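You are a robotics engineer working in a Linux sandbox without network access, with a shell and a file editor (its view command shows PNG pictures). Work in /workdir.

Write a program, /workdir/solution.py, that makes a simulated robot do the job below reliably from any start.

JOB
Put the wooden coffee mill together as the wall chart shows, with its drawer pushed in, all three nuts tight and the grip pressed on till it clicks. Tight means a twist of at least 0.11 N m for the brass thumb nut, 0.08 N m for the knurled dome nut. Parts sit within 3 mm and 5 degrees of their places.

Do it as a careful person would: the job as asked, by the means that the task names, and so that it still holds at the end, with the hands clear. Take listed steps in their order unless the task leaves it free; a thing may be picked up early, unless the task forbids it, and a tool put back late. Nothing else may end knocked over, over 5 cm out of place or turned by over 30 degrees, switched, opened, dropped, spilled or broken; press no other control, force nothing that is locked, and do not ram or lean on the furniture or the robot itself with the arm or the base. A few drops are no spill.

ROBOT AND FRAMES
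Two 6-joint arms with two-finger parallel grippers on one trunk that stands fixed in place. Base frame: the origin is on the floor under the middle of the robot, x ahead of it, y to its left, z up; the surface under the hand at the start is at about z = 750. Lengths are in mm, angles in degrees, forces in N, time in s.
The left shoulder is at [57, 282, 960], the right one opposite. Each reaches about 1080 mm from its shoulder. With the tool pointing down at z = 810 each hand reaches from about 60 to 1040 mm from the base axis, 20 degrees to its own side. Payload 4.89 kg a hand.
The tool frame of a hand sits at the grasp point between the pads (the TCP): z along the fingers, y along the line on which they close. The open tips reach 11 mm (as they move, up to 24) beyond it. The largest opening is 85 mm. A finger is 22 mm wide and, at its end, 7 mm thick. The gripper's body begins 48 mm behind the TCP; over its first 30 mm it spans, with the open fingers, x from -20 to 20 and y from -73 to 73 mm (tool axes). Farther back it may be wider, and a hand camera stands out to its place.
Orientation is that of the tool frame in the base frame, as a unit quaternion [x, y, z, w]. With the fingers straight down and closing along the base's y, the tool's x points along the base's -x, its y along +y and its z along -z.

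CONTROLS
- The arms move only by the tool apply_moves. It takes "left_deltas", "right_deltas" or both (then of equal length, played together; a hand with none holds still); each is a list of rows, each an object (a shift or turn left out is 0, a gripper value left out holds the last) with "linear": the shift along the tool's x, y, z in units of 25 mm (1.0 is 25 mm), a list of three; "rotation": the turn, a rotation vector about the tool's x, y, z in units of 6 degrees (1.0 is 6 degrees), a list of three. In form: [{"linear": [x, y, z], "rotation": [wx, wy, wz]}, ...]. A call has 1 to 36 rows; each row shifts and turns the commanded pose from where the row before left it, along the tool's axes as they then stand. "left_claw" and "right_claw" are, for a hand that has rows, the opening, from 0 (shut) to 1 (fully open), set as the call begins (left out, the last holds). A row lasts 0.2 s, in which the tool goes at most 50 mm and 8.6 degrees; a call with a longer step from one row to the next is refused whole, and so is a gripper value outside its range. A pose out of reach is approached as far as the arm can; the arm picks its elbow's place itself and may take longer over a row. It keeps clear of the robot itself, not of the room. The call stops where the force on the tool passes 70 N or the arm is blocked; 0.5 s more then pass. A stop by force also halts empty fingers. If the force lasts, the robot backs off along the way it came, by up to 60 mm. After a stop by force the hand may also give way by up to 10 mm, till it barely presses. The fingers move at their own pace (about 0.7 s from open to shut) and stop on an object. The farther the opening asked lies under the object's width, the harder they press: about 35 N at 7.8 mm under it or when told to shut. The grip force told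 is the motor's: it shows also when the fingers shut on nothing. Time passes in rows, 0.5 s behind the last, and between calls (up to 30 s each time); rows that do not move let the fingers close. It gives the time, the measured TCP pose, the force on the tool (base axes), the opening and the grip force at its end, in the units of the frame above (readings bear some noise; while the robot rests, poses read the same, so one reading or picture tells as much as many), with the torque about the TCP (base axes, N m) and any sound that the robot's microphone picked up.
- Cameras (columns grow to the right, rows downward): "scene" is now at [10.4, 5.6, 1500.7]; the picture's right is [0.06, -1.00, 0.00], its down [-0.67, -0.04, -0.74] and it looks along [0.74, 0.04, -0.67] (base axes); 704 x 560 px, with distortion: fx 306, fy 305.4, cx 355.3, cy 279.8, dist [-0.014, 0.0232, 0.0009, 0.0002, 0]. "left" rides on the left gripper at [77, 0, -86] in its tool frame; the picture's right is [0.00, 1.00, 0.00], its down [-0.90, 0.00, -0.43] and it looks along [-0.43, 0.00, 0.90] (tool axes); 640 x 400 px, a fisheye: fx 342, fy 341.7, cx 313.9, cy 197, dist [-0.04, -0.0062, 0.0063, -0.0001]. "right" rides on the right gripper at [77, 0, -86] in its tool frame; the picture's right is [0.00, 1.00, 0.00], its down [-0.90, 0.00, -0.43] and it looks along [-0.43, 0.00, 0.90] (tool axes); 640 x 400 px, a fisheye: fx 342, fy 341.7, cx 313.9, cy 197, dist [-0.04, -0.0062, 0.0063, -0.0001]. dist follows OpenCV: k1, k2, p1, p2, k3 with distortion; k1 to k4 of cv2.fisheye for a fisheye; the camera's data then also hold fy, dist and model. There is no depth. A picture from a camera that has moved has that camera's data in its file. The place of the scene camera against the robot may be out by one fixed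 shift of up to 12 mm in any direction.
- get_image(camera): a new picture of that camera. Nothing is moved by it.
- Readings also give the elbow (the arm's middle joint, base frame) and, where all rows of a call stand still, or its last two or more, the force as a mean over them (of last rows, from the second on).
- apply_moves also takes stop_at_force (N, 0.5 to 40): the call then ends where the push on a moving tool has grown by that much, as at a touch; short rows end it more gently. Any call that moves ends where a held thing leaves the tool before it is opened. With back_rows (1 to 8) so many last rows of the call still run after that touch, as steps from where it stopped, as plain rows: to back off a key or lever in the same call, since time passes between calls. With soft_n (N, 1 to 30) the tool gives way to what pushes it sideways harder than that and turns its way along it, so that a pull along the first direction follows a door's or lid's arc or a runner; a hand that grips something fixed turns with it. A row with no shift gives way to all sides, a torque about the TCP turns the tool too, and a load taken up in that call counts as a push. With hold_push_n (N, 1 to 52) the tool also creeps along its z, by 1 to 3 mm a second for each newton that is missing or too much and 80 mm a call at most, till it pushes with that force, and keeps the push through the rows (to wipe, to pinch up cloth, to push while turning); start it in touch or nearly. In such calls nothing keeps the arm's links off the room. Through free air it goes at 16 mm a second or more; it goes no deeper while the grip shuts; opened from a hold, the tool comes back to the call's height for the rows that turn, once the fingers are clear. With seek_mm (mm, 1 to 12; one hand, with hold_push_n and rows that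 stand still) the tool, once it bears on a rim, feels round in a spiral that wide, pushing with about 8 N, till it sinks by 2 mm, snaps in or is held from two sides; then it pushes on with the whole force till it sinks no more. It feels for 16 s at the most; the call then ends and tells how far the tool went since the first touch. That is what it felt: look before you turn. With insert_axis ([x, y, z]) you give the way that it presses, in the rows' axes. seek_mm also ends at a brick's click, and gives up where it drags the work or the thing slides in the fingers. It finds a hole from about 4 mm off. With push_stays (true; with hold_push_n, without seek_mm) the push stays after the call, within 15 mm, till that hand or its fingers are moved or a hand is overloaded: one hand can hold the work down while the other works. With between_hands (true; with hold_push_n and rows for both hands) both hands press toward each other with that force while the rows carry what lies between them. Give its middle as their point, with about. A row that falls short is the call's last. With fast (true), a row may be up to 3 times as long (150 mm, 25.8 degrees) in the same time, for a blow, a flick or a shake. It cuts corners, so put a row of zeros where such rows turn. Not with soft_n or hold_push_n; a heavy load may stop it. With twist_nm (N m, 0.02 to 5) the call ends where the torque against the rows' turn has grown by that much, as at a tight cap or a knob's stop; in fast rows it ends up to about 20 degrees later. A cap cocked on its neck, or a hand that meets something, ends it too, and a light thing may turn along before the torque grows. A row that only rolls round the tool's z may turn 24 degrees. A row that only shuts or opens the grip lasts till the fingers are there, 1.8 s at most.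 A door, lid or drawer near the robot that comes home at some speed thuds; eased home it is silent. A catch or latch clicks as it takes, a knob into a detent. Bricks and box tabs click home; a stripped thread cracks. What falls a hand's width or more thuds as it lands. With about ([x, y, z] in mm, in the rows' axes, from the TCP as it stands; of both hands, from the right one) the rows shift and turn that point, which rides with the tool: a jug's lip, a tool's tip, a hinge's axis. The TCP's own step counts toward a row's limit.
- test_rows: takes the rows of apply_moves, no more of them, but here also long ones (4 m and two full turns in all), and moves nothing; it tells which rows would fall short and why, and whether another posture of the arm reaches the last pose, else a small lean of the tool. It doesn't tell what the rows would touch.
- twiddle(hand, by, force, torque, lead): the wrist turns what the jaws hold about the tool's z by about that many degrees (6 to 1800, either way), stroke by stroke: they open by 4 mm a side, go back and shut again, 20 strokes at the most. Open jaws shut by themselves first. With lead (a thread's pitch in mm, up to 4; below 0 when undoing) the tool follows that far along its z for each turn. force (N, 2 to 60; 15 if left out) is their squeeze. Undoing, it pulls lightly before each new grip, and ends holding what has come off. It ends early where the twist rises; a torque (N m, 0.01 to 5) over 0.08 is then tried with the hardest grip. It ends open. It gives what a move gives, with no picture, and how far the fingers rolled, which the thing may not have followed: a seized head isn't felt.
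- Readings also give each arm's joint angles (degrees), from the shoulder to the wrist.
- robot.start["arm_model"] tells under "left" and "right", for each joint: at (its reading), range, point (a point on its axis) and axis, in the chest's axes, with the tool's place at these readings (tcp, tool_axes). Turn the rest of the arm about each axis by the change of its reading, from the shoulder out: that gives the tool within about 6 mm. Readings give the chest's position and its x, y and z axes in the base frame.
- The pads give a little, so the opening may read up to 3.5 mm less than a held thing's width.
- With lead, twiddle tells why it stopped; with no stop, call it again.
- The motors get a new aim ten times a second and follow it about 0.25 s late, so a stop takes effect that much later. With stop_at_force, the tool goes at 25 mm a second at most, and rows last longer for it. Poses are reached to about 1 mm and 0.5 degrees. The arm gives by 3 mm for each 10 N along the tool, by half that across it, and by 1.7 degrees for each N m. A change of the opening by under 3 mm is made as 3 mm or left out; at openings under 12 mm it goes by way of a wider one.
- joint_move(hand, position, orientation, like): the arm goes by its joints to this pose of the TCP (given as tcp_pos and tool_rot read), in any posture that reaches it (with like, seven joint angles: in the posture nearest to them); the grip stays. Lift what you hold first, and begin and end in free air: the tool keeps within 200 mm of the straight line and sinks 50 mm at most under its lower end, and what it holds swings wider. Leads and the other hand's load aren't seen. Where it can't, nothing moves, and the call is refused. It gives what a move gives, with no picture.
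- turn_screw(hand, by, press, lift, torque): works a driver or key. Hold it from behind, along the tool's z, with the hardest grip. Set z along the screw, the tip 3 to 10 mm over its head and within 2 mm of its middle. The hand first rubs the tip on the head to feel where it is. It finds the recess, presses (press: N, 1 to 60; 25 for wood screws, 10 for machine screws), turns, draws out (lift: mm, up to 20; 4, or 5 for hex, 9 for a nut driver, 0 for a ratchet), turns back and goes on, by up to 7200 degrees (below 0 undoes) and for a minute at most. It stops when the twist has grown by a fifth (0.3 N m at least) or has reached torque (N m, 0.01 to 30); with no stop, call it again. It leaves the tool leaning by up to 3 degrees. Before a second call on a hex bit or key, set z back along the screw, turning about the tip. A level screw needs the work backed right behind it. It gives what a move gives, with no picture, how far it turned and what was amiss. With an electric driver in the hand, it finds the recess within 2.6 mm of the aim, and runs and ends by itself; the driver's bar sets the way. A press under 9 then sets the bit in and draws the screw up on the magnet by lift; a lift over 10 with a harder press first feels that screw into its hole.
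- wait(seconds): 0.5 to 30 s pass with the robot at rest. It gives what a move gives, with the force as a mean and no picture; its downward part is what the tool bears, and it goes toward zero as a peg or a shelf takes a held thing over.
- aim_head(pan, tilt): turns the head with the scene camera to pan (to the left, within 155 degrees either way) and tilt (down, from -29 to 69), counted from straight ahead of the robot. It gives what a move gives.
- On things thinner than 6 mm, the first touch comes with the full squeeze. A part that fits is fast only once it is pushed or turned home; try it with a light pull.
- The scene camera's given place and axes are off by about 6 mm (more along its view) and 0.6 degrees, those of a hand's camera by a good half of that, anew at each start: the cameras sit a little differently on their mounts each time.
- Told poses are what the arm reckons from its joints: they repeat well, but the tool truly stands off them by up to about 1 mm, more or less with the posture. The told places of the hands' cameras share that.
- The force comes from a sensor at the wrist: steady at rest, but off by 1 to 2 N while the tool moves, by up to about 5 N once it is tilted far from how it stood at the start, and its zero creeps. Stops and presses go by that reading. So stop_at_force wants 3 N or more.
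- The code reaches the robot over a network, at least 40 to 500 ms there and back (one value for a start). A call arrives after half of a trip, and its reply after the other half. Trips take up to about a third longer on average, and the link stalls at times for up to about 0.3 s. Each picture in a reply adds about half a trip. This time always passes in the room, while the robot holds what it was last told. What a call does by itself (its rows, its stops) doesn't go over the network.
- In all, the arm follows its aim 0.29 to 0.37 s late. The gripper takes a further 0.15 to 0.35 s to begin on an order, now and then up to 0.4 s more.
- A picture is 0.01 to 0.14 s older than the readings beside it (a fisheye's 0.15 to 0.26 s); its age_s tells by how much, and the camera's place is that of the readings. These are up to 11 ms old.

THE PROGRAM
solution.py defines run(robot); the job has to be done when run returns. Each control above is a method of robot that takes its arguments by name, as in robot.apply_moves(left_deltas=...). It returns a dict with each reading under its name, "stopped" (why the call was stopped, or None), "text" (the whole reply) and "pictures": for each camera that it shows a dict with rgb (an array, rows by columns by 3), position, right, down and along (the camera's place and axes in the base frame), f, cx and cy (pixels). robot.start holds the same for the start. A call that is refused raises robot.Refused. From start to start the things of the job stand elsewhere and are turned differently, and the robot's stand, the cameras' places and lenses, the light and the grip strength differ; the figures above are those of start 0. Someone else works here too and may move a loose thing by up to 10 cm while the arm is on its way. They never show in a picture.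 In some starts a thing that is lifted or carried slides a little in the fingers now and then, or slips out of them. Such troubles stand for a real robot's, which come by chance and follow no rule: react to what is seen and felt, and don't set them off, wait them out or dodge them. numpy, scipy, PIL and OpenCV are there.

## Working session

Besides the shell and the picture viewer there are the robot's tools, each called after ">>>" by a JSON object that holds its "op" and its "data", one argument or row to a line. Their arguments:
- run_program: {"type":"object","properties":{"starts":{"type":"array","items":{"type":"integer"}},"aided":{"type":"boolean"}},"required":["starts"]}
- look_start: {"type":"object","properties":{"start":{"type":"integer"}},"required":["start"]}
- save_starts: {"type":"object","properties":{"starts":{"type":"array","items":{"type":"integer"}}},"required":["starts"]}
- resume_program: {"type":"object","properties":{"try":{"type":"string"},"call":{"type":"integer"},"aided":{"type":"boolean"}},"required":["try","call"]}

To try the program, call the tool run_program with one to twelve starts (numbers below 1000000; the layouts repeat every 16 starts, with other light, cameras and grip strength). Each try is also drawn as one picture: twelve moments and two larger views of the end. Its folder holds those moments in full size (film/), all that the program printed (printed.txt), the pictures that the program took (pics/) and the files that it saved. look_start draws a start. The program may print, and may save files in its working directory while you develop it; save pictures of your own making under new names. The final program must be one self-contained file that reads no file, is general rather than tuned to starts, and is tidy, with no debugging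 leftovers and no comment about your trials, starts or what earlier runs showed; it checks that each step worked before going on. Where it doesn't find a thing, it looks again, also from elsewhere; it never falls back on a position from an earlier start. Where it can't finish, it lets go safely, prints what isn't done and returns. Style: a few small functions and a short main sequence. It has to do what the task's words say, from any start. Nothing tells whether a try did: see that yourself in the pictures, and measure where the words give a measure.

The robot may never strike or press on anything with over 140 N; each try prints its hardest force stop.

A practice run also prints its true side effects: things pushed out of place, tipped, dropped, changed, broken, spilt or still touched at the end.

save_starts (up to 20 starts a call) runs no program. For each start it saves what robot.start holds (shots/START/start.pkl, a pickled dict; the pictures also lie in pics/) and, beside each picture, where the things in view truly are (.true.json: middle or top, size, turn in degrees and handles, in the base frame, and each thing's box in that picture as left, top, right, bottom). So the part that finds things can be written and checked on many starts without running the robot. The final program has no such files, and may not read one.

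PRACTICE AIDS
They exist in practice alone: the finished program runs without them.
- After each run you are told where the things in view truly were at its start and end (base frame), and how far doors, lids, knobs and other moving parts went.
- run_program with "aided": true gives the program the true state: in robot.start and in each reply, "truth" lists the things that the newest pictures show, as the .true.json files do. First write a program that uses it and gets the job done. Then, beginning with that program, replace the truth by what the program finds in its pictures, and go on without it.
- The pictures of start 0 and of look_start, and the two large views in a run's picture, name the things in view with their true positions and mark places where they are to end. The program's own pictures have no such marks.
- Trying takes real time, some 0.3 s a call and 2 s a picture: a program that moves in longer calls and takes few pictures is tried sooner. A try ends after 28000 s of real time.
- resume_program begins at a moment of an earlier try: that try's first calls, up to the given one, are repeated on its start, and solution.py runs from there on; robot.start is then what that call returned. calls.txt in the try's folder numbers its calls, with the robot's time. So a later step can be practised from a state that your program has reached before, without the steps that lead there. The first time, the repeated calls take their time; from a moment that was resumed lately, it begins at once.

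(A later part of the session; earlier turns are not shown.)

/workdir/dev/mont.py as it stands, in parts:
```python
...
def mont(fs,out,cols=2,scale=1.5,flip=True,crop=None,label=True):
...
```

```bash
cd /workdir; cat dev/fing1.py; cat dev/m0.py; cat dev/m2.py; cat dev/m3.py; cat dev/base.py; cat dev/mont.py
```

```text
exec(open('p1_geometry.py').read()); exec(open('p2_vision.py').read())
import pickle, time
from mont import mont
np.set_printoptions(precision=2, suppress=True, linewidth=150)
def toolpose(p, q):
    T = np.eye(4); T[:3,:3] = Rotation.from_quat(q).as_matrix(); T[:3,3] = p; return T
def told(pic):
    T = np.eye(4); T[:3,:3] = Rotation.from_matrix(np.column_stack([pic['right'], pic['down'], pic['along']])).as_matrix(); T[:3,3] = pic['position']; return T
def white(pic): return np.median(pic['rgb'][60:160,200:440].reshape(-1,3),0)
class Lines(Shape):
    def __init__(self, e): self.e = e; self.middle = np.zeros(3); self.radius = 50
    def edges(self, T, eye, others=(), step=None): return self.e[:, :3], self.e[:, 3:]
def pads(g):
    y, tip, top, a, b = g
    return Lines(np.vstack([line(np.multiply(p,[1,s,1]), np.multiply(q,[1,s,1]), 1.) for s in (-1,1) for p,q in (
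        ((-11,y,top+2),(-11,y,tip-2)), ((-9,y,tip),(9,y,tip)), ((11,y+a,top+2),(11,y+a,tip-2)), ((11,y+b,top+2),(11,y+b,tip-10)), ((11,y+2,top),(11,y+6,top)))]))
data=[]
for s in range(16):
    d=pickle.load(open(f'../shots/{s}/start.pkl','rb'))
    for side in ('left','right'):
        pic=d['pictures'][side]; data.append((s,side,pic,inv(toolpose(d[side+'_tcp_pos'],d[side+'_tool_rot']))@told(pic)))
if __name__=='__main__':
    M = pickle.load(open('mount11.pkl', 'rb'))
    S = pads([42.55,11,-26.5,1.15,7.5]); ims=[]
    for s,side,pic,mt in data:
        v = View(pic, mt, white(pic))
        T,sup = best_shift(S, np.eye(4), [v], grid(span(8,1),span(8,1),span(16,1.5))@mt[:3,:3].T, 2)
        T,sc = fit(S, T, [v], [4,4,6,.3,.3,.3], mt, mt[:3,3], expected=np.eye(4))
        c = inv(mt)@inv(T)@mt
        print(s, side, mt[:3,3], c[:3,3], rotvec(c), round(sup,2), round(sc,2), round(v.noise,4), white(pic), M[side] if s==11 else '')
        if s in (11,13):
            im = cv2.resize((255*(pic['rgb'][..., ::-1]/255)**.6).astype(np.uint8), None, fx=3, fy=3, interpolation=cv2.INTER_CUBIC)
            for q in v.outline(S,T)[1]: cv2.circle(im, tuple((q*3+1).round().astype(int)), 1, (0,0,255), -1)
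            ims.append(im[3*235:])
    mont(ims[:3], '../pics/a.png', 1, 1)
from fing1 import *
P = pickle.load(open('../runs/005_start11/survey.pkl', 'rb'))
S = pads([42.55,11,-26.5,1.15,7.5])
MT={}
for side, idx, mt in (('right', range(8), data[23][3]), ('left', range(25, 30), data[22][3])):
    V = [View(P[i], mt, white(P[0])) for i in idx]
    T,sup = best_shift(S, np.eye(4), V, grid(span(8,1),span(8,1),span(16,1.5))@mt[:3,:3].T, 2)
    T,sc = fit(S, T, V, [4,4,6,.3,.3,.3], mt, mt[:3,3], expected=np.eye(4))
    MT[side] = inv(T)@mt
def VW(i):
    v = View(P[i], toolpose(P[i]['tcp'],P[i]['R'])@MT[P[i]['side']], white(P[0])); v.rgb = P[i]['rgb']; return v
def overlay(v, items, size=480, pad=8, gamma=.65):
    uvs = [v.outline(s, T, [(a,b) for a,b in items if a is not s])[1] for s, T in items]
    uv = uvs[0]; c = (uv.min(0)+uv.max(0))/2; h = (uv.max(0)-uv.min(0)).max()/2+pad; k = size/2/h
    A = np.array([[k,0,size/2-k*c[0]],[0,k,size/2-k*c[1]]])
    im = cv2.warpAffine((255*(v.rgb[..., ::-1]/255)**gamma).astype(np.uint8), A, (size,size), flags=cv2.INTER_CUBIC)
    for u,col in zip(uvs,[(255,0,255)]+[(255,255,0)]*20):
        for q in u@A[:,:2].T+A[:,2]: cv2.circle(im, tuple(q.round().astype(int)), 1, col, -1)
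    return im
from m0 import *
def merit(S,T,V):
    tot=0;n=0
    for v in V:
        pts,uv,nm=v.outline(S,T,step=1.5)
        g=norm(v.read(v.tone,uv+.6*nm)-v.read(v.tone,uv-.6*nm),axis=1)
        tot+=np.sqrt(g).sum(); n+=len(g)
    return tot/n
def tune(name,make,d,T,idx,give,size=480):
    V=[VW(i) for i in idx]; d=dict(d)
    for steps in ((-2,-1,1,2),(-1,-.5,.5,1),(-.5,-.25,.25,.5)):
        T,sc=fit(make(**d),T,V,give)
        for k in d:
            best=merit(make(**d),T,V); d0=d[k]
            for s in steps:
                m=merit(make(**{**d,k:d0+s}),T,V)
                if m>best: best=m; d[k]=d0+s
    T,sc=fit(make(**d),T,V,give); print(name,d,T[:3,3],rotvec(T),sc)
    return [overlay(v,[(make(**d),T)],size) for v in V]
if __name__=='__main__':
    def body(a,zb,r,b,b0,b1,f,w,wi,zo,py,pt): return Shape(Box([-a,-a,zb],[a,a,85],[(0,0,r)]), Box([-b,-b,b0],[b,b,b1]), Box([-f,wi,b1],[w,w,zb]), Box([-f,-wi,b1],[w,-w,zb]), Box([-f,-wi,zo],[-44,wi,zb]), Box([44,-wi,b1],[w,wi,zb]),
      tube(3,85,pt,place=shift(0,py)), tube(3,85,pt,place=shift(0,-py)))
    def drawer(t,w,h,L,bw,bi,bh,kr,kz,ke): return Shape(Box([-t,-w,0],[0,w,h]), Box([0,-bw,0],[L,-bi,bh]), Box([0,bw,0],[L,bi,bh]), Box([L-5,-bi,0],[L,bi,bh]), Box([0,-bi,0],[L-5,bi,4]),
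      Lathe([(0,0),(3.5,0),(3.5,11),(kr,12),(kr,ke),(0,ke)], shift(-t,0,kz)@turn(y=-90)))
    ims=tune('body',body,dict(a=60,zb=77,r=21.7,b=62,b0=1.5,b1=8,f=53,w=54,wi=44,zo=46,py=49,pt=141),shift(690,20,750),(6,7,0,1,3,26),[5,5,0,0,0,3],640)[:3]
    ims+=tune('drawer',drawer,dict(t=8,w=46.5,h=39,L=93,bw=42,bi=37.5,bh=35,kr=7.5,kz=19.5,ke=18),shift(683.5,228,754)@turn(z=-2),(30,31,32),[5,5,0,0,0,3],640)
    mont(ims,'../pics/a.png',3,1)
from m2 import *
G=[4,4,0,0,0,0]
ims=[]
def ring(r,rt,zf,rs,ri,zi,rb): return Shape(Lathe([(rb,0),(rs,0),(rs,zf),(r,zf),(r,20),(rt,21),(ri,21),(rb,zi)]))
ims+=tune('ring',ring,dict(r=27,rt=26,zf=12,rs=21,ri=15,zi=13,rb=11),shift(799,-211,754),(13,14,11),G,380)[:2]
def hopper(r,ri,zb,rs,zs,rh,zh,rf): return Shape(Lathe([(28,0),(rs,0),(rs,zs),(r,zb),(r,38),(ri,38),(ri,zb+1),(rf,zh),(rh,zh),(rh,zh-2),(28,zh-2)]))
ims+=tune('hopper',hopper,dict(r=40,ri=38.5,zb=27,rs=31,zs=12,rh=16,zh=12,rf=23),shift(787,-113,754),(15,16,18,14),G,380)[:3]
def crank(r,h,rb,w,hb,r2,d,rp,hp): return Shape(tube(r,0,h,rb), Box([8,-w,0],[d-6,w,hb]), tube(r2,0,h,place=shift(d)), tube(rp,h,hp,place=shift(d)))
ims+=tune('crank',crank,dict(r=10,h=9,rb=4.3,w=6,hb=8,r2=9,d=68,rp=3.5,hp=23),shift(714,-89.5,754)@turn(z=-90),(17,18,20),[4,4,0,0,0,3],380)[:2]
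def bridge(l,w,z0,r,rc): return Shape(Box([-l,-w,z0],[l,w,8],[(0,0,rc),(49,0,r),(-49,0,r)]))
ims+=tune('bridge',bridge,dict(l=60,w=11,z0=0,r=3.7,rc=6.5),shift(689,134,761)@turn(z=-2),(33,34,30),[4,4,0,0,0,3],380)[:2]
def wheel(r,rb,h): return Shape(tube(r,0,h,rb))
ims+=tune('wheel',wheel,dict(r=14.7,rb=4.3,h=9),shift(655,-91,754),(19,20),G,380)[:1]
ims+=tune('spacer',wheel,dict(r=8,rb=4.3,h=12),shift(630,-221,754),(21,22),G,380)[:1]
def dome(r,h,r1,r2,r3): return Shape(Lathe([(0,0),(r,0),(r,h),(r1,16),(r2,18.5),(r3,20),(0,20)]))
ims+=tune('dome',dome,dict(r=10.7,h=12,r1=9,r2=6.5,r3=3),shift(652,-155,754),(19,20),G,380)
def nut(r,rb,r0,z0): return Shape(Lathe([(rb,0),(r0,0),(r0,z0),(r,z0),(r,14),(rb,14)]))
ims+=tune('nut',nut,dict(r=10.3,rb=3.2,r0=7,z0=3),shift(621,206,754),(35,36),G,380)
def grip(r0,z0,r,z1,z2,r3,r4): return Shape(Lathe([(4,0),(r0,0),(r0,z0),(r,z1),(r,z2),(r3,30.5),(r4,33),(0,33),(0,14),(4,14)]))
ims+=tune('grip',grip,dict(r0=9,z0=11,r=13.5,z1=17,z2=27,r3=11,r4=6),shift(547,-85,763.5)@turn(z=-107)@turn(y=90)@shift(z=-16.5),(23,24),[4,4,0,0,0,5],380)
def spindle(rc,z0,z1,r1,r,zs,r2,h): return Shape(Lathe([(0,0),(4,0),(4,z0),(rc,z0),(rc,z0+2),(r1,z1),(r,z1),(r,zs),(r2,zs+1),(r2,h),(0,h)]))
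ims+=tune('spindle',spindle,dict(rc=16,z0=11,z1=35,r1=7.5,r=6,zs=78,r2=4,h=118),shift(727,-215,754),(9,10,12),[4,4,0,2,2,0],380)[1:]
mont(ims,'../pics/a.png',5,1)
import numpy as np, cv2, os, pickle
from scipy.spatial.transform import Rotation as Rot

DOWN = Rot.from_quat([0, 1, 0, 0])
def Rz(a): return Rot.from_euler('z', a, degrees=True)
def Ry(a): return Rot.from_euler('y', a, degrees=True)
def Rx(a): return Rot.from_euler('x', a, degrees=True)

class Arm:
    def __init__(s, robot, side):
        s.robot, s.side = robot, side
        s.take(robot.start)
    def take(s, r):
        s.r = r
        s.p = np.array(r[s.side + '_tcp_pos'], float)
        s.R = Rot.from_quat(r[s.side + '_tool_rot'])
        s.f = np.array(r[s.side + '_force'], float)
        s.gap = r[s.side + '_finger_gap']
        return r
    def rows(s, p, R, step=40., turn=8.):
        dv = (s.R.inv() * R).as_rotvec()
        n = max(1, int(np.ceil(max(np.linalg.norm(p - s.p) / step, np.degrees(np.linalg.norm(dv)) / turn))))
        out = []
        for i in range(n):
            Ri = s.R * Rot.from_rotvec(dv * i / n)
            out.append({'linear': (Ri.inv().apply((p - s.p) / n) / 25).tolist(), 'rotation': (np.degrees(dv) / n / 6).tolist()})
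        return out
    def go(s, p, R=None, claw=None, step=40., **kw):
        p = np.array(p, float); R = s.R if R is None else R
        rows = s.rows(p, R, step)
        while rows:
            a = {s.side + '_deltas': rows[:36]}
            if claw is not None: a[s.side + '_claw'] = claw
            r = s.take(s.robot.apply_moves(**a, **kw))
            rows = rows[36:]
            if r['stopped']: break
        print(s.side, 'go', p.round(1), '->', s.p, 'rot err %.2f' % np.degrees((s.R.inv() * R).magnitude()), s.f, s.gap, r['stopped'], list(r['pictures']), r['t'])
        return r
    def look(s):
        return s.robot.get_image(camera=s.side)['pictures'][s.side]
import cv2,sys,numpy as np
def mont(fs,out,cols=2,scale=1.5,flip=True,crop=None,label=True):
    ims=[]
    for f in fs:
        im=cv2.imread(f) if isinstance(f,str) else f
        if flip: im=im[::-1,::-1].copy()
        if crop: im=im[crop[1]:crop[3],crop[0]:crop[2]]
        im=cv2.resize(im,None,fx=scale,fy=scale,interpolation=cv2.INTER_CUBIC)
        if label and isinstance(f,str): cv2.putText(im,f.split('/')[-1][:-4],(5,18),0,0.6,(0,255,255),2)
        ims.append(im)
    h=max(i.shape[0] for i in ims); w=max(i.shape[1] for i in ims)
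    ims=[cv2.copyMakeBorder(i,0,h-i.shape[0],0,w-i.shape[1],0) for i in ims]
    while len(ims)%cols: ims.append(np.zeros_like(ims[0]))
    cv2.imwrite(out,np.vstack([np.hstack(ims[i:i+cols]) for i in range(0,len(ims),cols)]))
```

View /workdir/start0/pics/000_scene.png

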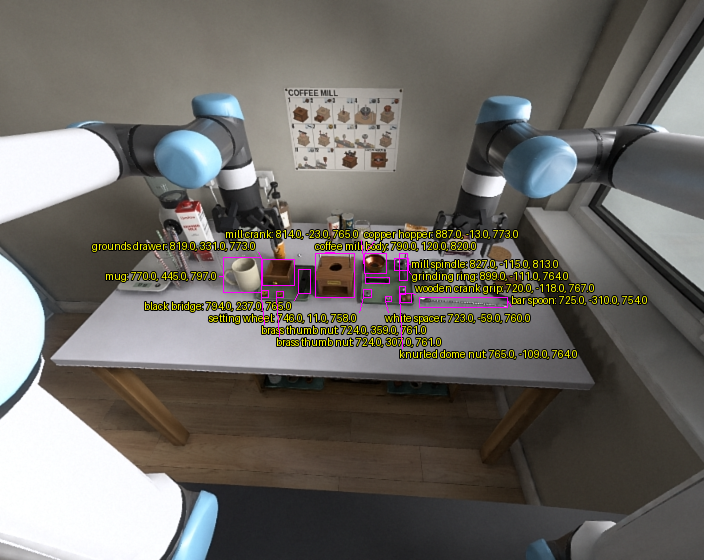

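```bash
cd /workdir; ls pics runs runs/005_start11 runs/003_start0; cat lay.py; python3 lay.py; python3 -c "
import json
d=json.load(open('shots/11/pics/000_scene.true.json')) if __import__('os').path.exists('shots/11/pics/000_scene.true.json') else None
print(json.dumps(d)[:3000])"; ls shots/11 shots/11/pics
```

```text
pics:
a.png
b.png
c.png
c0.png
c1.png

runs:
002_start1
003_start0
004_start11
005_start11
006_start11

runs/003_start0:
calls.txt
film
film.png
pics
printed.txt
solution.py

runs/005_start11:
calls.txt
film
film.png
pics
printed.txt
solution.py
survey.pkl
import json,pickle
for s in range(16):
    d=pickle.load(open(f'shots/{s}/start.pkl','rb'))
    T={}
    for c in ['scene','left','right']:
        for t in json.load(open(f'shots/{s}/pics/000_{c}.true.json'))['things']:
            T[(t['name'],tuple(t['centre']))]=t
    b=[t for t in T.values() if t['name']=='coffee mill body'][0]
    print('START',s,'body',b['centre'],b['yaw'],b['size'],d['left_tcp_pos'],d['right_tcp_pos'],d['head pan, tilt'],d['pictures']['scene']['f'],d['pictures']['left']['f'])
    for t in T.values():
        if t is b: continue
        print('   %-20s'%t['name'],[t['centre'][0]-b['centre'][0],t['centre'][1]-b['centre'][1]],t['foot_top_z'],t['size'],t['yaw'],t['tilt'])
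START 0 body [790.0, 120.0, 820.0] -90.0 [124.0, 124.0, 141.0] [570.7, 274.4, 1084.1] [563.5, -200.9, 1084.7] [3.3, 42.4] 306.0 342.0
   grounds drawer       [29.0, 211.0] [754.0, 793.0] [94.0, 121.0, 39.0] -90.0 0
   black bridge         [4.0, 117.0] [761.0, 769.0] [120.0, 22.0, 8.0] 0.0 0
   mill spindle         [37.0, -235.0] [754.0, 873.0] [32.0, 32.0, 119.0] -90.0 0
   grinding ring        [109.0, -231.0] [754.0, 775.0] [54.0, 54.0, 21.0] -90.0 0
   copper hopper        [97.0, -133.0] [754.0, 792.0] [80.0, 80.0, 38.0] -90.0 0
   white spacer         [-67.0, -179.0] [754.0, 766.0] [16.0, 16.0, 12.0] -153.0 0
   setting wheel        [-44.0, -109.0] [754.0, 763.0] [30.0, 30.0, 9.0] 59.0 0
   mill crank           [24.0, -143.0] [754.0, 777.0] [87.0, 20.0, 23.0] -90.0 0
   brass thumb nut      [-66.0, 239.0] [754.0, 768.0] [21.0, 21.0, 14.0] -90.0 0
   brass thumb nut      [-66.0, 187.0] [754.0, 768.0] [21.0, 21.0, 14.0] -90.0 0
   knurled dome nut     [-25.0, -229.0] [754.0, 774.0] [22.0, 22.0, 20.0] -90.0 0
   wooden crank grip    [-70.0, -238.0] [754.0, 781.0] [27.0, 27.0, 33.0] -62.0 91
   bar spoon            [-65.0, -430.0] [750.0, 757.0] [290.0, 24.0, 7.0] 88.0 0
   mug                  [-20.0, 325.0] [750.0, 845.0] [116.0, 78.0, 95.0] 110.0 0
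   blue ice cream ball  [23.0, -340.0] [767.0, 791.0] [24.0, 24.0, 24.0] -10.0 1
START 1 body [840.0, -30.0, 820.0] -90.0 [124.0, 124.0, 141.0] [546.7, 123.4, 1110.8] [539.9, -372.6, 1099.2] [0.7, 45.1] 361.8 342.0
   grounds drawer       [29.0, 211.0] [754.0, 793.0] [94.0, 121.0, 39.0] -90.0 0
   black bridge         [4.0, 117.0] [761.0, 769.0] [120.0, 22.0, 8.0] 0.0 0
   mill spindle         [37.0, -235.0] [754.0, 873.0] [32.0, 32.0, 119.0] -90.0 0
   grinding ring        [109.0, -231.0] [754.0, 775.0] [54.0, 54.0, 21.0] -90.0 0
   copper hopper        [97.0, -133.0] [754.0, 792.0] [80.0, 80.0, 38.0] -90.0 0
   white spacer         [-72.0, -236.0] [754.0, 766.0] [16.0, 16.0, 12.0] -77.0 0
   setting wheel        [-25.0, -115.0] [754.0, 763.0] [30.0, 30.0, 9.0] -90.0 0
   mill crank           [24.0, -143.0] [754.0, 777.0] [87.0, 20.0, 23.0] -90.0 0
   brass thumb nut      [-69.0, 167.0] [754.0, 768.0] [21.0, 21.0, 14.0] -21.0 0
   brass thumb nut      [-98.0, 92.0] [750.0, 764.0] [21.0, 21.0, 14.0] -92.0 0
   knurled dome nut     [-17.0, -250.0] [754.0, 774.0] [22.0, 22.0, 20.0] -77.0 0
   wooden crank grip    [-123.0, -78.0] [750.0, 777.0] [27.0, 27.0, 33.0] -104.0 91
   bar spoon            [-65.0, -430.0] [750.0, 757.0] [290.0, 24.0, 7.0] 88.0 0
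START 2 body [790.0, 70.0, 820.0] -90.0 [124.0, 124.0, 141.0] [623.1, 215.4, 1057.1] [627.6, -262.6, 1129.9] [7.1, 43.3] 286.9 342.0
   grounds drawer       [29.0, 211.0] [754.0, 793.0] [94.0, 121.0, 39.0] -90.0 0
   black bridge         [4.0, 117.0] [761.0, 769.0] [120.0, 22.0, 8.0] 0.0 0
   mill spindle         [37.0, -235.0] [754.0, 873.0] [32.0, 32.0, 119.0] -90.0 0
   grinding ring        [109.0, -231.0] [754.0, 775.0] [54.0, 54.0, 21.0] -90.0 0
   copper hopper        [97.0, -133.0] [754.0, 792.0] [80.0, 80.0, 38.0] -90.0 0
   white spacer         [-24.0, -240.0] [754.0, 766.0] [16.0, 16.0, 12.0] -60.0 0
   setting wheel        [-26.0, -153.0] [754.0, 763.0] [30.0, 30.0, 9.0] -96.0 0
   mill crank           [24.0, -143.0] [754.0, 777.0] [87.0, 20.0, 23.0] -90.0 0
   brass thumb nut      [-66.0, 239.0] [754.0, 768.0] [21.0, 21.0, 14.0] -90.0 0
   brass thumb nut      [-66.0, 187.0] [754.0, 768.0] [21.0, 21.0, 14.0] -90.0 0
   knurled dome nut     [-72.0, -122.0] [754.0, 774.0] [22.0, 22.0, 20.0] -149.0 0
   wooden crank grip    [-65.0, -243.0] [745.0, 788.0] [27.0, 27.0, 33.0] 77.0 73
   mug                  [-20.0, 325.0] [750.0, 845.0] [116.0, 78.0, 95.0] 110.0 0
   left mill tray       [4.0, 177.0] [750.0, 762.0] [180.0, 180.0, 12.0] -90.0 0
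   bar spoon            [-65.0, -430.0] [750.0, 757.0] [290.0, 24.0, 7.0] 88.0 0
START 3 body [790.0, 70.0, 820.0] -90.0 [124.0, 124.0, 141.0] [508.4, 236.3, 1097.6] [653.7, -256.1, 1034.9] [2.0, 43.2] 261.7 342.0
   grounds drawer       [29.0, 211.0] [754.0, 793.0] [94.0, 121.0, 39.0] -90.0 0
   black bridge         [4.0, 117.0] [761.0, 769.0] [120.0, 22.0, 8.0] 0.0 0
   mill spindle         [37.0, -235.0] [754.0, 873.0] [32.0, 32.0, 119.0] -90.0 0
   grinding ring        [109.0, -231.0] [754.0, 775.0] [54.0, 54.0, 21.0] -90.0 0
   copper hopper        [97.0, -133.0] [754.0, 792.0] [80.0, 80.0, 38.0] -90.0 0
   white spacer         [-19.0, -169.0] [754.0, 766.0] [16.0, 16.0, 12.0] -90.0 0
   setting wheel        [-25.0, -115.0] [754.0, 763.0] [30.0, 30.0, 9.0] -90.0 0
   mill crank           [24.0, -143.0] [754.0, 777.0] [87.0, 20.0, 23.0] -90.0 0
   brass thumb nut      [-66.0, 239.0] [754.0, 768.0] [21.0, 21.0, 14.0] -90.0 0
   brass thumb nut      [-59.0, 163.0] [754.0, 768.0] [21.0, 21.0, 14.0] 140.0 0
   knurled dome nut     [-25.0, -229.0] [754.0, 774.0] [22.0, 22.0, 20.0] -90.0 0
   wooden crank grip    [-116.0, -32.0] [750.0, 777.0] [27.0, 27.0, 33.0] 68.0 91
   bar spoon            [-65.0, -430.0] [750.0, 757.0] [290.0, 24.0, 7.0] 88.0 0
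   blue ice cream ball  [23.0, -340.0] [767.0, 791.0] [24.0, 24.0, 24.0] -10.0 1
   green ice cream ball [41.0, -309.0] [767.0, 791.0] [24.0, 24.0, 24.0] -50.0 1
START 4 body [790.0, -30.0, 820.0] -90.0 [124.0, 124.0, 141.0] [540.3, 148.9, 1114.7] [563.2, -346.2, 1067.3] [-0.6, 41.7] 263.8 342.0
   grounds drawer       [29.0, 211.0] [754.0, 793.0] [94.0, 121.0, 39.0] -90.0 0
   black bridge         [4.0, 117.0] [761.0, 769.0] [120.0, 22.0, 8.0] 0.0 0
   mill spindle         [37.0, -235.0] [754.0, 873.0] [32.0, 32.0, 119.0] -90.0 0
   grinding ring        [109.0, -231.0] [754.0, 775.0] [54.0, 54.0, 21.0] -90.0 0
   copper hopper        [97.0, -133.0] [754.0, 792.0] [80.0, 80.0, 38.0] -90.0 0
   white spacer         [-23.0, -199.0] [754.0, 766.0] [16.0, 16.0, 12.0] -138.0 0
   setting wheel        [-25.0, -115.0] [754.0, 763.0] [30.0, 30.0, 9.0] -90.0 0
   mill crank           [24.0, -143.0] [754.0, 777.0] [87.0, 20.0, 23.0] -90.0 0
   brass thumb nut      [-66.0, 239.0] [754.0, 768.0] [21.0, 21.0, 14.0] -90.0 0
   brass thumb nut      [-66.0, 187.0] [754.0, 768.0] [21.0, 21.0, 14.0] -90.0 0
   knurled dome nut     [-20.0, -238.0] [754.0, 774.0] [22.0, 22.0, 20.0] -147.0 0
   wooden crank grip    [-64.0, -197.0] [754.0, 787.0] [27.0, 27.0, 33.0] -90.0 0
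   bar spoon            [-65.0, -430.0] [750.0, 757.0] [290.0, 24.0, 7.0] 88.0 0
   blue ice cream ball  [23.0, -340.0] [767.0, 791.0] [24.0, 24.0, 24.0] -10.0 1
   green ice cream ball [41.0, -309.0] [767.0, 791.0] [24.0, 24.0, 24.0] -50.0 1
START 5 body [790.0, -30.0, 820.0] -90.0 [124.0, 124.0, 141.0] [538.4, 155.1, 1060.0] [651.9, -369.7, 1110.5] [-5.6, 37.7] 278.1 342.0
   grounds drawer       [29.0, 211.0] [754.0, 793.0] [94.0, 121.0, 39.0] -90.0 0
   black bridge         [4.0, 117.0] [761.0, 769.0] [120.0, 22.0, 8.0] 0.0 0
   mill spindle         [37.0, -235.0] [754.0, 873.0] [32.0, 32.0, 119.0] -90.0 0
   grinding ring        [109.0, -231.0] [754.0, 775.0] [54.0, 54.0, 21.0] -90.0 0
   copper hopper        [97.0, -133.0] [754.0, 792.0] [80.0, 80.0, 38.0] -90.0 0
   white spacer         [-5.0, -234.0] [754.0, 766.0] [16.0, 16.0, 12.0] 47.0 0
   setting wheel        [-25.0, -115.0] [754.0, 763.0] [30.0, 30.0, 9.0] -90.0 0
   mill crank           [24.0, -143.0] [754.0, 777.0] [87.0, 20.0, 23.0] -90.0 0
   brass thumb nut      [-66.0, 239.0] [754.0, 768.0] [21.0, 21.0, 14.0] -90.0 0
   brass thumb nut      [-64.0, 177.0] [754.0, 768.0] [21.0, 21.0, 14.0] 83.0 0
   knurled dome nut     [-69.0, -141.0] [754.0, 774.0] [22.0, 22.0, 20.0] 131.0 0
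   wooden crank grip    [-132.0, -203.0] [750.0, 777.0] [27.0, 27.0, 33.0] -179.0 91
   blue ice cream ball  [23.0, -340.0] [767.0, 791.0] [24.0, 24.0, 24.0] -10.0 1
   bar spoon            [-65.0, -430.0] [750.0, 757.0] [290.0, 24.0, 7.0] 88.0 0
   green ice cream ball [41.0, -309.0] [767.0, 791.0] [24.0, 24.0, 24.0] -50.0 1
START 6 body [790.0, -80.0, 820.0] -90.0 [124.0, 124.0, 141.0] [540.0, 151.3, 1072.5] [652.5, -429.5, 1042.1] [-4.7, 42.1] 364.2 342.0
   grounds drawer       [29.0, 211.0] [754.0, 793.0] [94.0, 121.0, 39.0] -90.0 0
   black bridge         [4.0, 117.0] [761.0, 769.0] [120.0, 22.0, 8.0] 0.0 0
   mill spindle         [39.0, -226.0] [754.0, 873.0] [32.0, 32.0, 119.0] -91.0 0
   grinding ring        [111.0, -223.0] [754.0, 775.0] [54.0, 54.0, 21.0] -91.0 0
   copper hopper        [100.0, -125.0] [754.0, 792.0] [80.0, 80.0, 38.0] -91.0 0
   white spacer         [-96.0, -110.0] [750.0, 762.0] [16.0, 16.0, 12.0] 92.0 0
   setting wheel        [-19.0, -173.0] [754.0, 763.0] [30.0, 30.0, 9.0] -157.0 0
   mill crank           [27.0, -133.0] [754.0, 777.0] [87.0, 20.0, 23.0] -91.0 0
   brass thumb nut      [-66.0, 239.0] [754.0, 768.0] [21.0, 21.0, 14.0] -90.0 0
   brass thumb nut      [-66.0, 187.0] [754.0, 768.0] [21.0, 21.0, 14.0] -90.0 0
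   knurled dome nut     [-23.0, -220.0] [754.0, 774.0] [22.0, 22.0, 20.0] -91.0 0
   wooden crank grip    [-63.0, -184.0] [754.0, 781.0] [27.0, 27.0, 33.0] 116.0 91
   bar spoon            [-65.0, -430.0] [750.0, 757.0] [290.0, 24.0, 7.0] 88.0 0
   blue ice cream ball  [23.0, -340.0] [767.0, 791.0] [24.0, 24.0, 24.0] -10.0 1
   green ice cream ball [41.0, -308.0] [767.0, 791.0] [24.0, 24.0, 24.0] -50.0 1
START 7 body [787.0, -30.0, 820.0] -91.0 [124.0, 124.0, 141.0] [538.5, 155.0, 1052.8] [616.7, -382.0, 1127.3] [-1.9, 44.4] 369.7 342.0
   grounds drawer       [32.0, 211.0] [754.0, 793.0] [94.0, 121.0, 39.0] -90.0 0
   black bridge         [7.0, 117.0] [761.0, 769.0] [120.0, 22.0, 8.0] 0.0 0
   mill spindle         [52.0, -234.0] [754.0, 873.0] [32.0, 32.0, 119.0] -90.0 0
   grinding ring        [124.0, -231.0] [754.0, 775.0] [54.0, 54.0, 21.0] -90.0 0
   copper hopper        [112.0, -133.0] [754.0, 792.0] [80.0, 80.0, 38.0] -90.0 0
   white spacer         [5.0, -241.0] [754.0, 766.0] [16.0, 16.0, 12.0] 75.0 0
   setting wheel        [-52.0, -128.0] [754.0, 763.0] [30.0, 30.0, 9.0] 9.0 0
   mill crank           [39.0, -142.0] [754.0, 777.0] [87.0, 20.0, 23.0] -90.0 0
   brass thumb nut      [-63.0, 239.0] [754.0, 768.0] [21.0, 21.0, 14.0] -90.0 0
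   brass thumb nut      [-65.0, 155.0] [754.0, 768.0] [21.0, 21.0, 14.0] -86.0 0
   knurled dome nut     [-32.0, -242.0] [754.0, 774.0] [22.0, 22.0, 20.0] -6.0 0
   wooden crank grip    [-49.0, -178.0] [754.0, 781.0] [27.0, 27.0, 33.0] -61.0 91
   mug                  [-17.0, 325.0] [750.0, 845.0] [116.0, 78.0, 95.0] 110.0 0
   bar spoon            [-62.0, -430.0] [750.0, 757.0] [290.0, 24.0, 7.0] 88.0 0
   left mill tray       [7.0, 177.0] [750.0, 762.0] [180.0, 180.0, 12.0] -90.0 0
START 8 body [854.0, 16.0, 820.0] -85.0 [124.0, 124.0, 141.0] [665.2, 183.9, 1030.1] [569.7, -235.6, 1066.6] [4.2, 41.4] 308.3 342.0
   grounds drawer       [15.0, 215.0] [754.0, 793.0] [94.0, 121.0, 39.0] -90.0 0
   black bridge         [-10.0, 121.0] [761.0, 769.0] [120.0, 22.0, 8.0] 0.0 0
   mill spindle         [23.0, -231.0] [754.0, 873.0] [32.0, 32.0, 119.0] -90.0 0
   grinding ring        [95.0, -227.0] [754.0, 775.0] [54.0, 54.0, 21.0] -90.0 0
   copper hopper        [83.0, -129.0] [754.0, 792.0] [80.0, 80.0, 38.0] -90.0 0
   white spacer         [-33.0, -165.0] [754.0, 766.0] [16.0, 16.0, 12.0] -90.0 0
   setting wheel        [-39.0, -111.0] [754.0, 763.0] [30.0, 30.0, 9.0] -90.0 0
   mill crank           [10.0, -139.0] [754.0, 777.0] [87.0, 20.0, 23.0] -90.0 0
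   brass thumb nut      [-80.0, 243.0] [754.0, 768.0] [21.0, 21.0, 14.0] -90.0 0
   brass thumb nut      [-112.0, 116.0] [750.0, 764.0] [21.0, 21.0, 14.0] 61.0 0
   knurled dome nut     [-39.0, -225.0] [754.0, 774.0] [22.0, 22.0, 20.0] -90.0 0
   wooden crank grip    [-77.0, -208.0] [754.0, 781.0] [27.0, 27.0, 33.0] 108.0 91
   mug                  [-34.0, 329.0] [750.0, 845.0] [116.0, 78.0, 95.0] 110.0 0
   left mill tray       [-10.0, 181.0] [750.0, 762.0] [180.0, 180.0, 12.0] -90.0 0
   opened yoghurt bottle [111.0, 234.0] [750.0, 847.0] [46.0, 46.0, 97.0] 80.0 0
START 9 body [740.0, 120.0, 820.0] -90.0 [124.0, 124.0, 141.0] [511.5, 228.7, 1081.7] [549.4, -107.3, 1056.4] [4.1, 35.2] 317.4 342.0
   grounds drawer       [19.0, 208.0] [754.0, 793.0] [94.0, 121.0, 39.0] -91.0 0
   black bridge         [-7.0, 115.0] [761.0, 769.0] [120.0, 22.0, 8.0] -1.0 0
   mill spindle         [37.0, -235.0] [754.0, 873.0] [32.0, 32.0, 119.0] -90.0 0
   grinding ring        [109.0, -231.0] [754.0, 775.0] [54.0, 54.0, 21.0] -90.0 0
   copper hopper        [97.0, -133.0] [754.0, 792.0] [80.0, 80.0, 38.0] -90.0 0
   white spacer         [-19.0, -169.0] [754.0, 766.0] [16.0, 16.0, 12.0] -90.0 0
   setting wheel        [-25.0, -115.0] [754.0, 763.0] [30.0, 30.0, 9.0] -90.0 0
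   mill crank           [24.0, -143.0] [754.0, 777.0] [87.0, 20.0, 23.0] -90.0 0
   brass thumb nut      [-75.0, 238.0] [754.0, 768.0] [21.0, 21.0, 14.0] -91.0 0
   brass thumb nut      [-76.0, 186.0] [754.0, 768.0] [21.0, 21.0, 14.0] -91.0 0
   knurled dome nut     [-25.0, -229.0] [754.0, 774.0] [22.0, 22.0, 20.0] -90.0 0
   wooden crank grip    [-153.0, -88.0] [750.0, 777.0] [27.0, 27.0, 33.0] 164.0 91
   blue ice cream ball  [23.0, -340.0] [767.0, 791.0] [24.0, 24.0, 24.0] -10.0 1
   green ice cream ball [41.0, -308.0] [767.0, 791.0] [24.0, 24.0, 24.0] -50.0 1
   bar spoon            [-65.0, -430.0] [750.0, 757.0] [290.0, 24.0, 7.0] 88.0 0
START 10 body [740.0, 120.0, 820.0] -90.0 [124.0, 124.0, 141.0] [539.7, 284.1, 1097.0] [526.1, -193.1, 1110.0] [12.0, 46.7] 270.0 342.0
   grounds drawer       [29.0, 211.0] [754.0, 793.0] [94.0, 121.0, 39.0] -90.0 0
   black bridge         [4.0, 117.0] [761.0, 769.0] [120.0, 22.0, 8.0] 0.0 0
   mill spindle         [37.0, -235.0] [754.0, 873.0] [32.0, 32.0, 119.0] -90.0 0
   grinding ring        [109.0, -231.0] [754.0, 775.0] [54.0, 54.0, 21.0] -90.0 0
   copper hopper        [97.0, -133.0] [754.0, 792.0] [80.0, 80.0, 38.0] -90.0 0
   white spacer         [-37.0, -144.0] [754.0, 766.0] [16.0, 16.0, 12.0] 154.0 0
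   setting wheel        [-27.0, -106.0] [754.0, 763.0] [30.0, 30.0, 9.0] 11.0 0
   mill crank           [24.0, -143.0] [754.0, 777.0] [87.0, 20.0, 23.0] -90.0 0
   brass thumb nut      [-66.0, 239.0] [754.0, 768.0] [21.0, 21.0, 14.0] -90.0 0
   brass thumb nut      [-69.0, 163.0] [754.0, 768.0] [21.0, 21.0, 14.0] -48.0 0
   knurled dome nut     [-12.0, -217.0] [754.0, 774.0] [22.0, 22.0, 20.0] -2.0 0
   wooden crank grip    [-114.0, -216.0] [750.0, 777.0] [27.0, 27.0, 33.0] 82.0 91
   mug                  [-20.0, 325.0] [750.0, 845.0] [116.0, 78.0, 95.0] 110.0 0
   bar spoon            [-65.0, -430.0] [750.0, 757.0] [290.0, 24.0, 7.0] 88.0 0
   left mill tray       [4.0, 177.0] [750.0, 762.0] [180.0, 180.0, 12.0] -90.0 0
START 11 body [690.0, 20.0, 820.0] -90.0 [124.0, 124.0, 141.0] [622.6, 237.8, 1044.1] [521.6, -204.9, 1077.0] [-2.6, 46.8] 327.3 342.0
   grounds drawer       [26.0, 207.0] [754.0, 793.0] [94.0, 121.0, 39.0] -92.0 0
   black bridge         [-1.0, 114.0] [761.0, 769.0] [120.0, 22.0, 8.0] -2.0 0
   mill spindle         [37.0, -235.0] [754.0, 873.0] [32.0, 32.0, 119.0] -90.0 0
   grinding ring        [109.0, -231.0] [754.0, 775.0] [54.0, 54.0, 21.0] -90.0 0
   copper hopper        [97.0, -133.0] [754.0, 792.0] [80.0, 80.0, 38.0] -90.0 0
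   white spacer         [-60.0, -241.0] [754.0, 766.0] [16.0, 16.0, 12.0] -60.0 0
   setting wheel        [-35.0, -111.0] [754.0, 763.0] [30.0, 30.0, 9.0] 100.0 0
   mill crank           [24.0, -143.0] [754.0, 777.0] [87.0, 20.0, 23.0] -90.0 0
   brass thumb nut      [-67.0, 238.0] [754.0, 768.0] [21.0, 21.0, 14.0] -92.0 0
   brass thumb nut      [-69.0, 186.0] [754.0, 768.0] [21.0, 21.0, 14.0] -92.0 0
   knurled dome nut     [-38.0, -175.0] [754.0, 774.0] [22.0, 22.0, 20.0] -135.0 0
   wooden crank grip    [-143.0, -105.0] [750.0, 777.0] [27.0, 27.0, 33.0] -107.0 91
   mug                  [-20.0, 325.0] [750.0, 845.0] [116.0, 78.0, 95.0] 110.0 0
   left mill tray       [1.0, 174.0] [750.0, 762.0] [180.0, 180.0, 12.0] -92.0 0
   opened yoghurt bottle [125.0, 230.0] [750.0, 847.0] [46.0, 46.0, 97.0] 80.0 0
START 12 body [845.0, 75.0, 820.0] -92.0 [124.0, 124.0, 141.0] [614.9, 273.7, 1109.9] [580.7, -246.9, 1078.4] [-6.4, 38.7] 354.9 342.0
   grounds drawer       [24.0, 206.0] [754.0, 793.0] [94.0, 121.0, 39.0] -90.0 0
   black bridge         [-1.0, 112.0] [761.0, 769.0] [120.0, 22.0, 8.0] 0.0 0
   mill spindle         [32.0, -240.0] [754.0, 873.0] [32.0, 32.0, 119.0] -90.0 0
   grinding ring        [104.0, -236.0] [754.0, 775.0] [54.0, 54.0, 21.0] -90.0 0
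   copper hopper        [92.0, -138.0] [754.0, 792.0] [80.0, 80.0, 38.0] -90.0 0
   white spacer         [-78.0, -260.0] [754.0, 766.0] [16.0, 16.0, 12.0] 63.0 0
   setting wheel        [-25.0, -149.0] [754.0, 763.0] [30.0, 30.0, 9.0] 81.0 0
   mill crank           [19.0, -148.0] [754.0, 777.0] [87.0, 20.0, 23.0] -90.0 0
   brass thumb nut      [-71.0, 234.0] [754.0, 768.0] [21.0, 21.0, 14.0] -90.0 0
   brass thumb nut      [-71.0, 182.0] [754.0, 768.0] [21.0, 21.0, 14.0] -90.0 0
   knurled dome nut     [-30.0, -234.0] [754.0, 774.0] [22.0, 22.0, 20.0] -90.0 0
   wooden crank grip    [-135.0, -77.0] [750.0, 777.0] [27.0, 27.0, 33.0] -140.0 91
   bar spoon            [-70.0, -435.0] [750.0, 757.0] [290.0, 24.0, 7.0] 88.0 0
   mug                  [-25.0, 320.0] [750.0, 845.0] [116.0, 78.0, 95.0] 110.0 0
   blue ice cream ball  [18.0, -345.0] [767.0, 791.0] [24.0, 24.0, 24.0] -10.0 1
START 13 body [790.0, 70.0, 820.0] -90.0 [124.0, 124.0, 141.0] [585.3, 299.2, 1131.6] [534.2, -171.4, 1043.6] [2.3, 38.6] 351.4 342.0
   grounds drawer       [29.0, 211.0] [754.0, 793.0] [94.0, 121.0, 39.0] -90.0 0
   black bridge         [4.0, 117.0] [761.0, 769.0] [120.0, 22.0, 8.0] 0.0 0
   mill spindle         [37.0, -235.0] [754.0, 873.0] [32.0, 32.0, 119.0] -90.0 0
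   grinding ring        [109.0, -231.0] [754.0, 775.0] [54.0, 54.0, 21.0] -90.0 0
   copper hopper        [97.0, -133.0] [754.0, 792.0] [80.0, 80.0, 38.0] -90.0 0
   white spacer         [-75.0, -109.0] [754.0, 766.0] [16.0, 16.0, 12.0] -113.0 0
   setting wheel        [-25.0, -115.0] [754.0, 763.0] [30.0, 30.0, 9.0] -90.0 0
   mill crank           [24.0, -143.0] [754.0, 777.0] [87.0, 20.0, 23.0] -90.0 0
   brass thumb nut      [-66.0, 239.0] [754.0, 768.0] [21.0, 21.0, 14.0] -90.0 0
   brass thumb nut      [-66.0, 187.0] [754.0, 768.0] [21.0, 21.0, 14.0] -90.0 0
   knurled dome nut     [-25.0, -229.0] [754.0, 774.0] [22.0, 22.0, 20.0] -90.0 0
   wooden crank grip    [-58.0, -182.0] [754.0, 781.0] [27.0, 27.0, 33.0] -29.0 91
   bar spoon            [-65.0, -430.0] [750.0, 757.0] [290.0, 24.0, 7.0] 88.0 0
   blue ice cream ball  [23.0, -340.0] [767.0, 791.0] [24.0, 24.0, 24.0] -10.0 1
   mug                  [-20.0, 325.0] [750.0, 845.0] [116.0, 78.0, 95.0] 110.0 0
START 14 body [790.0, -37.0, 820.0] -91.0 [124.0, 124.0, 141.0] [538.6, 155.0, 1098.8] [537.4, -307.8, 1113.3] [-8.6, 35.9] 281.4 342.0
   grounds drawer       [29.0, 218.0] [754.0, 793.0] [94.0, 121.0, 39.0] -90.0 0
   black bridge         [4.0, 124.0] [761.0, 769.0] [120.0, 22.0, 8.0] 0.0 0
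   mill spindle         [37.0, -228.0] [754.0, 873.0] [32.0, 32.0, 119.0] -90.0 0
   grinding ring        [109.0, -224.0] [754.0, 775.0] [54.0, 54.0, 21.0] -90.0 0
   copper hopper        [97.0, -126.0] [754.0, 792.0] [80.0, 80.0, 38.0] -90.0 0
   white spacer         [-68.0, -131.0] [754.0, 766.0] [16.0, 16.0, 12.0] -101.0 0
   setting wheel        [-25.0, -108.0] [754.0, 763.0] [30.0, 30.0, 9.0] -90.0 0
   mill crank           [24.0, -136.0] [754.0, 777.0] [87.0, 20.0, 23.0] -90.0 0
   brass thumb nut      [-66.0, 246.0] [754.0, 768.0] [21.0, 21.0, 14.0] -90.0 0
   brass thumb nut      [-66.0, 194.0] [754.0, 768.0] [21.0, 21.0, 14.0] -90.0 0
   knurled dome nut     [-46.0, -238.0] [754.0, 774.0] [22.0, 22.0, 20.0] -120.0 0
   wooden crank grip    [-55.0, -176.0] [754.0, 781.0] [27.0, 27.0, 33.0] -17.0 91
   mug                  [-20.0, 332.0] [750.0, 845.0] [116.0, 78.0, 95.0] 110.0 0
   bar spoon            [-65.0, -423.0] [750.0, 757.0] [290.0, 24.0, 7.0] 88.0 0
   left mill tray       [4.0, 184.0] [750.0, 762.0] [180.0, 180.0, 12.0] -90.0 0
START 15 body [842.0, -72.0, 820.0] -92.0 [124.0, 124.0, 141.0] [564.3, 184.7, 1041.4] [570.2, -336.3, 1080.7] [-9.9, 42.4] 313.3 342.0
   grounds drawer       [27.0, 203.0] [754.0, 793.0] [94.0, 121.0, 39.0] -90.0 0
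   black bridge         [2.0, 109.0] [761.0, 769.0] [120.0, 22.0, 8.0] 0.0 0
   mill spindle         [35.0, -243.0] [754.0, 873.0] [32.0, 32.0, 119.0] -90.0 0
   grinding ring        [107.0, -239.0] [754.0, 775.0] [54.0, 54.0, 21.0] -90.0 0
   copper hopper        [95.0, -141.0] [754.0, 792.0] [80.0, 80.0, 38.0] -90.0 0
   white spacer         [-68.0, -150.0] [754.0, 766.0] [16.0, 16.0, 12.0] -42.0 0
   setting wheel        [-27.0, -123.0] [754.0, 763.0] [30.0, 30.0, 9.0] -90.0 0
   mill crank           [22.0, -151.0] [754.0, 777.0] [87.0, 20.0, 23.0] -90.0 0
   brass thumb nut      [-68.0, 231.0] [754.0, 768.0] [21.0, 21.0, 14.0] -90.0 0
   brass thumb nut      [-68.0, 179.0] [754.0, 768.0] [21.0, 21.0, 14.0] -90.0 0
   knurled dome nut     [-17.0, -216.0] [754.0, 774.0] [22.0, 22.0, 20.0] 79.0 0
   wooden crank grip    [-63.0, -256.0] [754.0, 781.0] [27.0, 27.0, 33.0] 41.0 91
   mug                  [-22.0, 317.0] [750.0, 845.0] [116.0, 78.0, 95.0] 110.0 0
   tall glass           [-2.0, 422.0] [750.0, 900.0] [64.0, 62.0, 150.0] -90.0 0
   paper straw          [-19.0, 503.0] [760.0, 957.0] [197.0, 6.0, 6.0] -84.0 84
{"time_s": 0.0, "things": [{"name": "coffee mill body", "centre": [690.0, 20.0, 820.0], "size": [124.0, 124.0, 141.0], "yaw": -90.0, "tilt": 0, "foot_top_z": [750.0, 891.0], "box": [312, 249, 357, 300]}, {"name": "grounds drawer", "centre": [716.0, 227.0, 773.0], "size": [94.0, 121.0, 39.0], "yaw": -92.0, "tilt": 0, "foot_top_z": [754.0, 793.0], "box": [247, 258, 285, 291]}, {"name": "black bridge", "centre": [689.0, 134.0, 765.0], "size": [120.0, 22.0, 8.0], "yaw": -2.0, "tilt": 0, "foot_top_z": [761.0, 769.0], "box": [291, 268, 303, 298]}, {"name": "mill spindle", "centre": [727.0, -215.0, 813.0], "size": [32.0, 32.0, 119.0], "yaw": -90.0, "tilt": 0, "foot_top_z":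 [754.0, 873.0], "box": [406, 242, 416, 273]}, {"name": "grinding ring", "centre": [799.0, -211.0, 764.0], "size": [54.0, 54.0, 21.0], "yaw": -90.0, "tilt": 0, "foot_top_z": [754.0, 775.0], "box": [398, 247, 413, 261]}, {"name": "copper hopper", "centre": [787.0, -113.0, 773.0], "size": [80.0, 80.0, 38.0], "yaw": -90.0, "tilt": 0, "foot_top_z": [754.0, 792.0], "box": [364, 243, 389, 267]}, {"name": "white spacer", "centre": [630.0, -221.0, 760.0], "size": [16.0, 16.0, 12.0], "yaw": -60.0, "tilt": 0, "foot_top_z": [754.0, 766.0], "box": [415, 291, 421, 297]}, {"name": "setting wheel", "centre": [655.0, -91.0, 758.0], "size": [30.0, 30.0, 9.0], "yaw": 100.0, "tilt": 0, "foot_top_z": [754.0, 763.0], "box": [367, 285, 378, 294]}, {"name": "mill crank", "centre": [714.0, -123.0, 765.0], "size": [87.0, 20.0, 23.0], "yaw": -90.0, "tilt": 0, "foot_top_z": [754.0, 777.0], "box": [367, 270, 395, 279]}, {"name": "brass thumb nut", "centre": [623.0, 258.0, 761.0], "size": [21.0, 21.0, 14.0], "yaw": -92.0, "tilt": 0, "foot_top_z": [754.0, 768.0], "box": [248, 297, 256, 305]}, {"name": "brass thumb nut", "centre": [621.0, 206.0, 761.0], "size": [21.0, 21.0, 14.0], "yaw": -92.0, "tilt": 0, "foot_top_z": [754.0, 768.0], "box": [266, 297, 274, 305]}, {"name": "knurled dome nut", "centre": [652.0, -155.0, 764.0], "size": [22.0, 22.0, 20.0], "yaw": -135.0, "tilt": 0, "foot_top_z": [754.0, 774.0], "box": [391, 285, 399, 293]}, {"name": "wooden crank grip", "centre": [547.0, -85.0, 763.0], "size": [27.0, 27.0, 33.0], "yaw": -107.0, "tilt": 91, "foot_top_z": [750.0, 777.0], "box": [367, 313, 380, 324]}, {"name": "mug", "centre": [670.0, 345.0, 797.0], "size": [116.0, 78.0, 95.0], "yaw": 110.0, "tilt": 0, "foot_top_z": [750.0, 845.0], "handles": [[652.0, 395.0, 805.0]], "box": [199, 259, 245,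 300]}, {"name": "left mill tray", "centre": [691.0, 194.0, 756.0], "size": [180.0, 180.0, 12.0], "yaw": -92.0, "tilt": 0, "foot_top_z": [750.0, 762.0], "box": [242, 263, 310, 309]}, {"name": "opened yoghurt bottle", "centre": [815.0, 250.0, 799.0], "size": [46.0, 46.0, 97.0], "yaw": 80.0, "tilt": 0, "foot_top_z": [750.0, 847.0], "box": [251, 231, 270, 258]}]}
shots/11:
pics
start.pkl

shots/11/pics:
000_left.json
000_left.png
000_left.true.json
000_right.json
000_right.png
000_right.true.json
000_scene.json
000_scene.png
000_scene.true.json
```

```bash
cd /workdir/dev; ls ../runs/003_start0/pics ../runs/004_start11/pics ../runs/006_start11/pics; python3 -c "
from mont import mont
mont(['../shots/%d/pics/000_%s.png'%(s,c) for s in (11,2) for c in ('left','right')],'../pics/a.png',2,1.3)
"
```

```text
../runs/003_start0/pics:
000_left.json
000_left.png
000_right.json
000_right.png
000_scene.json
000_scene.png
002_left.json
002_left.png
005_left.json
005_left.png
007_left.json
007_left.png
009_left.json
009_left.png
011_left.json
011_left.png
013_left.json
013_left.png
016_left.json
016_left.png
018_left.json
018_left.png
020_left.json
020_left.png
022_left.json
022_left.png

../runs/004_start11/pics:
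000_left.json
000_left.png
000_right.json
000_right.png
000_scene.json
000_scene.png
002_left.json
002_left.png
005_left.json
005_left.png
007_left.json
007_left.png
009_left.json
009_left.png
013_left.json
013_left.png
015_left.json
015_left.png
018_left.json
018_left.png
020_left.json
020_left.png
023_left.json
023_left.png
027_right.json
027_right.png
029_right.json
029_right.png
031_right.json
031_right.png
034_right.json
034_right.png
036_right.json
036_right.png
039_right.json
039_right.png

../runs/006_start11/pics:
000_left.json
000_left.png
000_right.json
000_right.png
000_scene.json
000_scene.png
055_right.json
055_right.png
063_right.json
063_right.png
069_right.json
069_right.png
075_right.json
075_right.png
082_right.json
082_right.png
088_right.json
088_right.png
107_right.json
107_right.png
```

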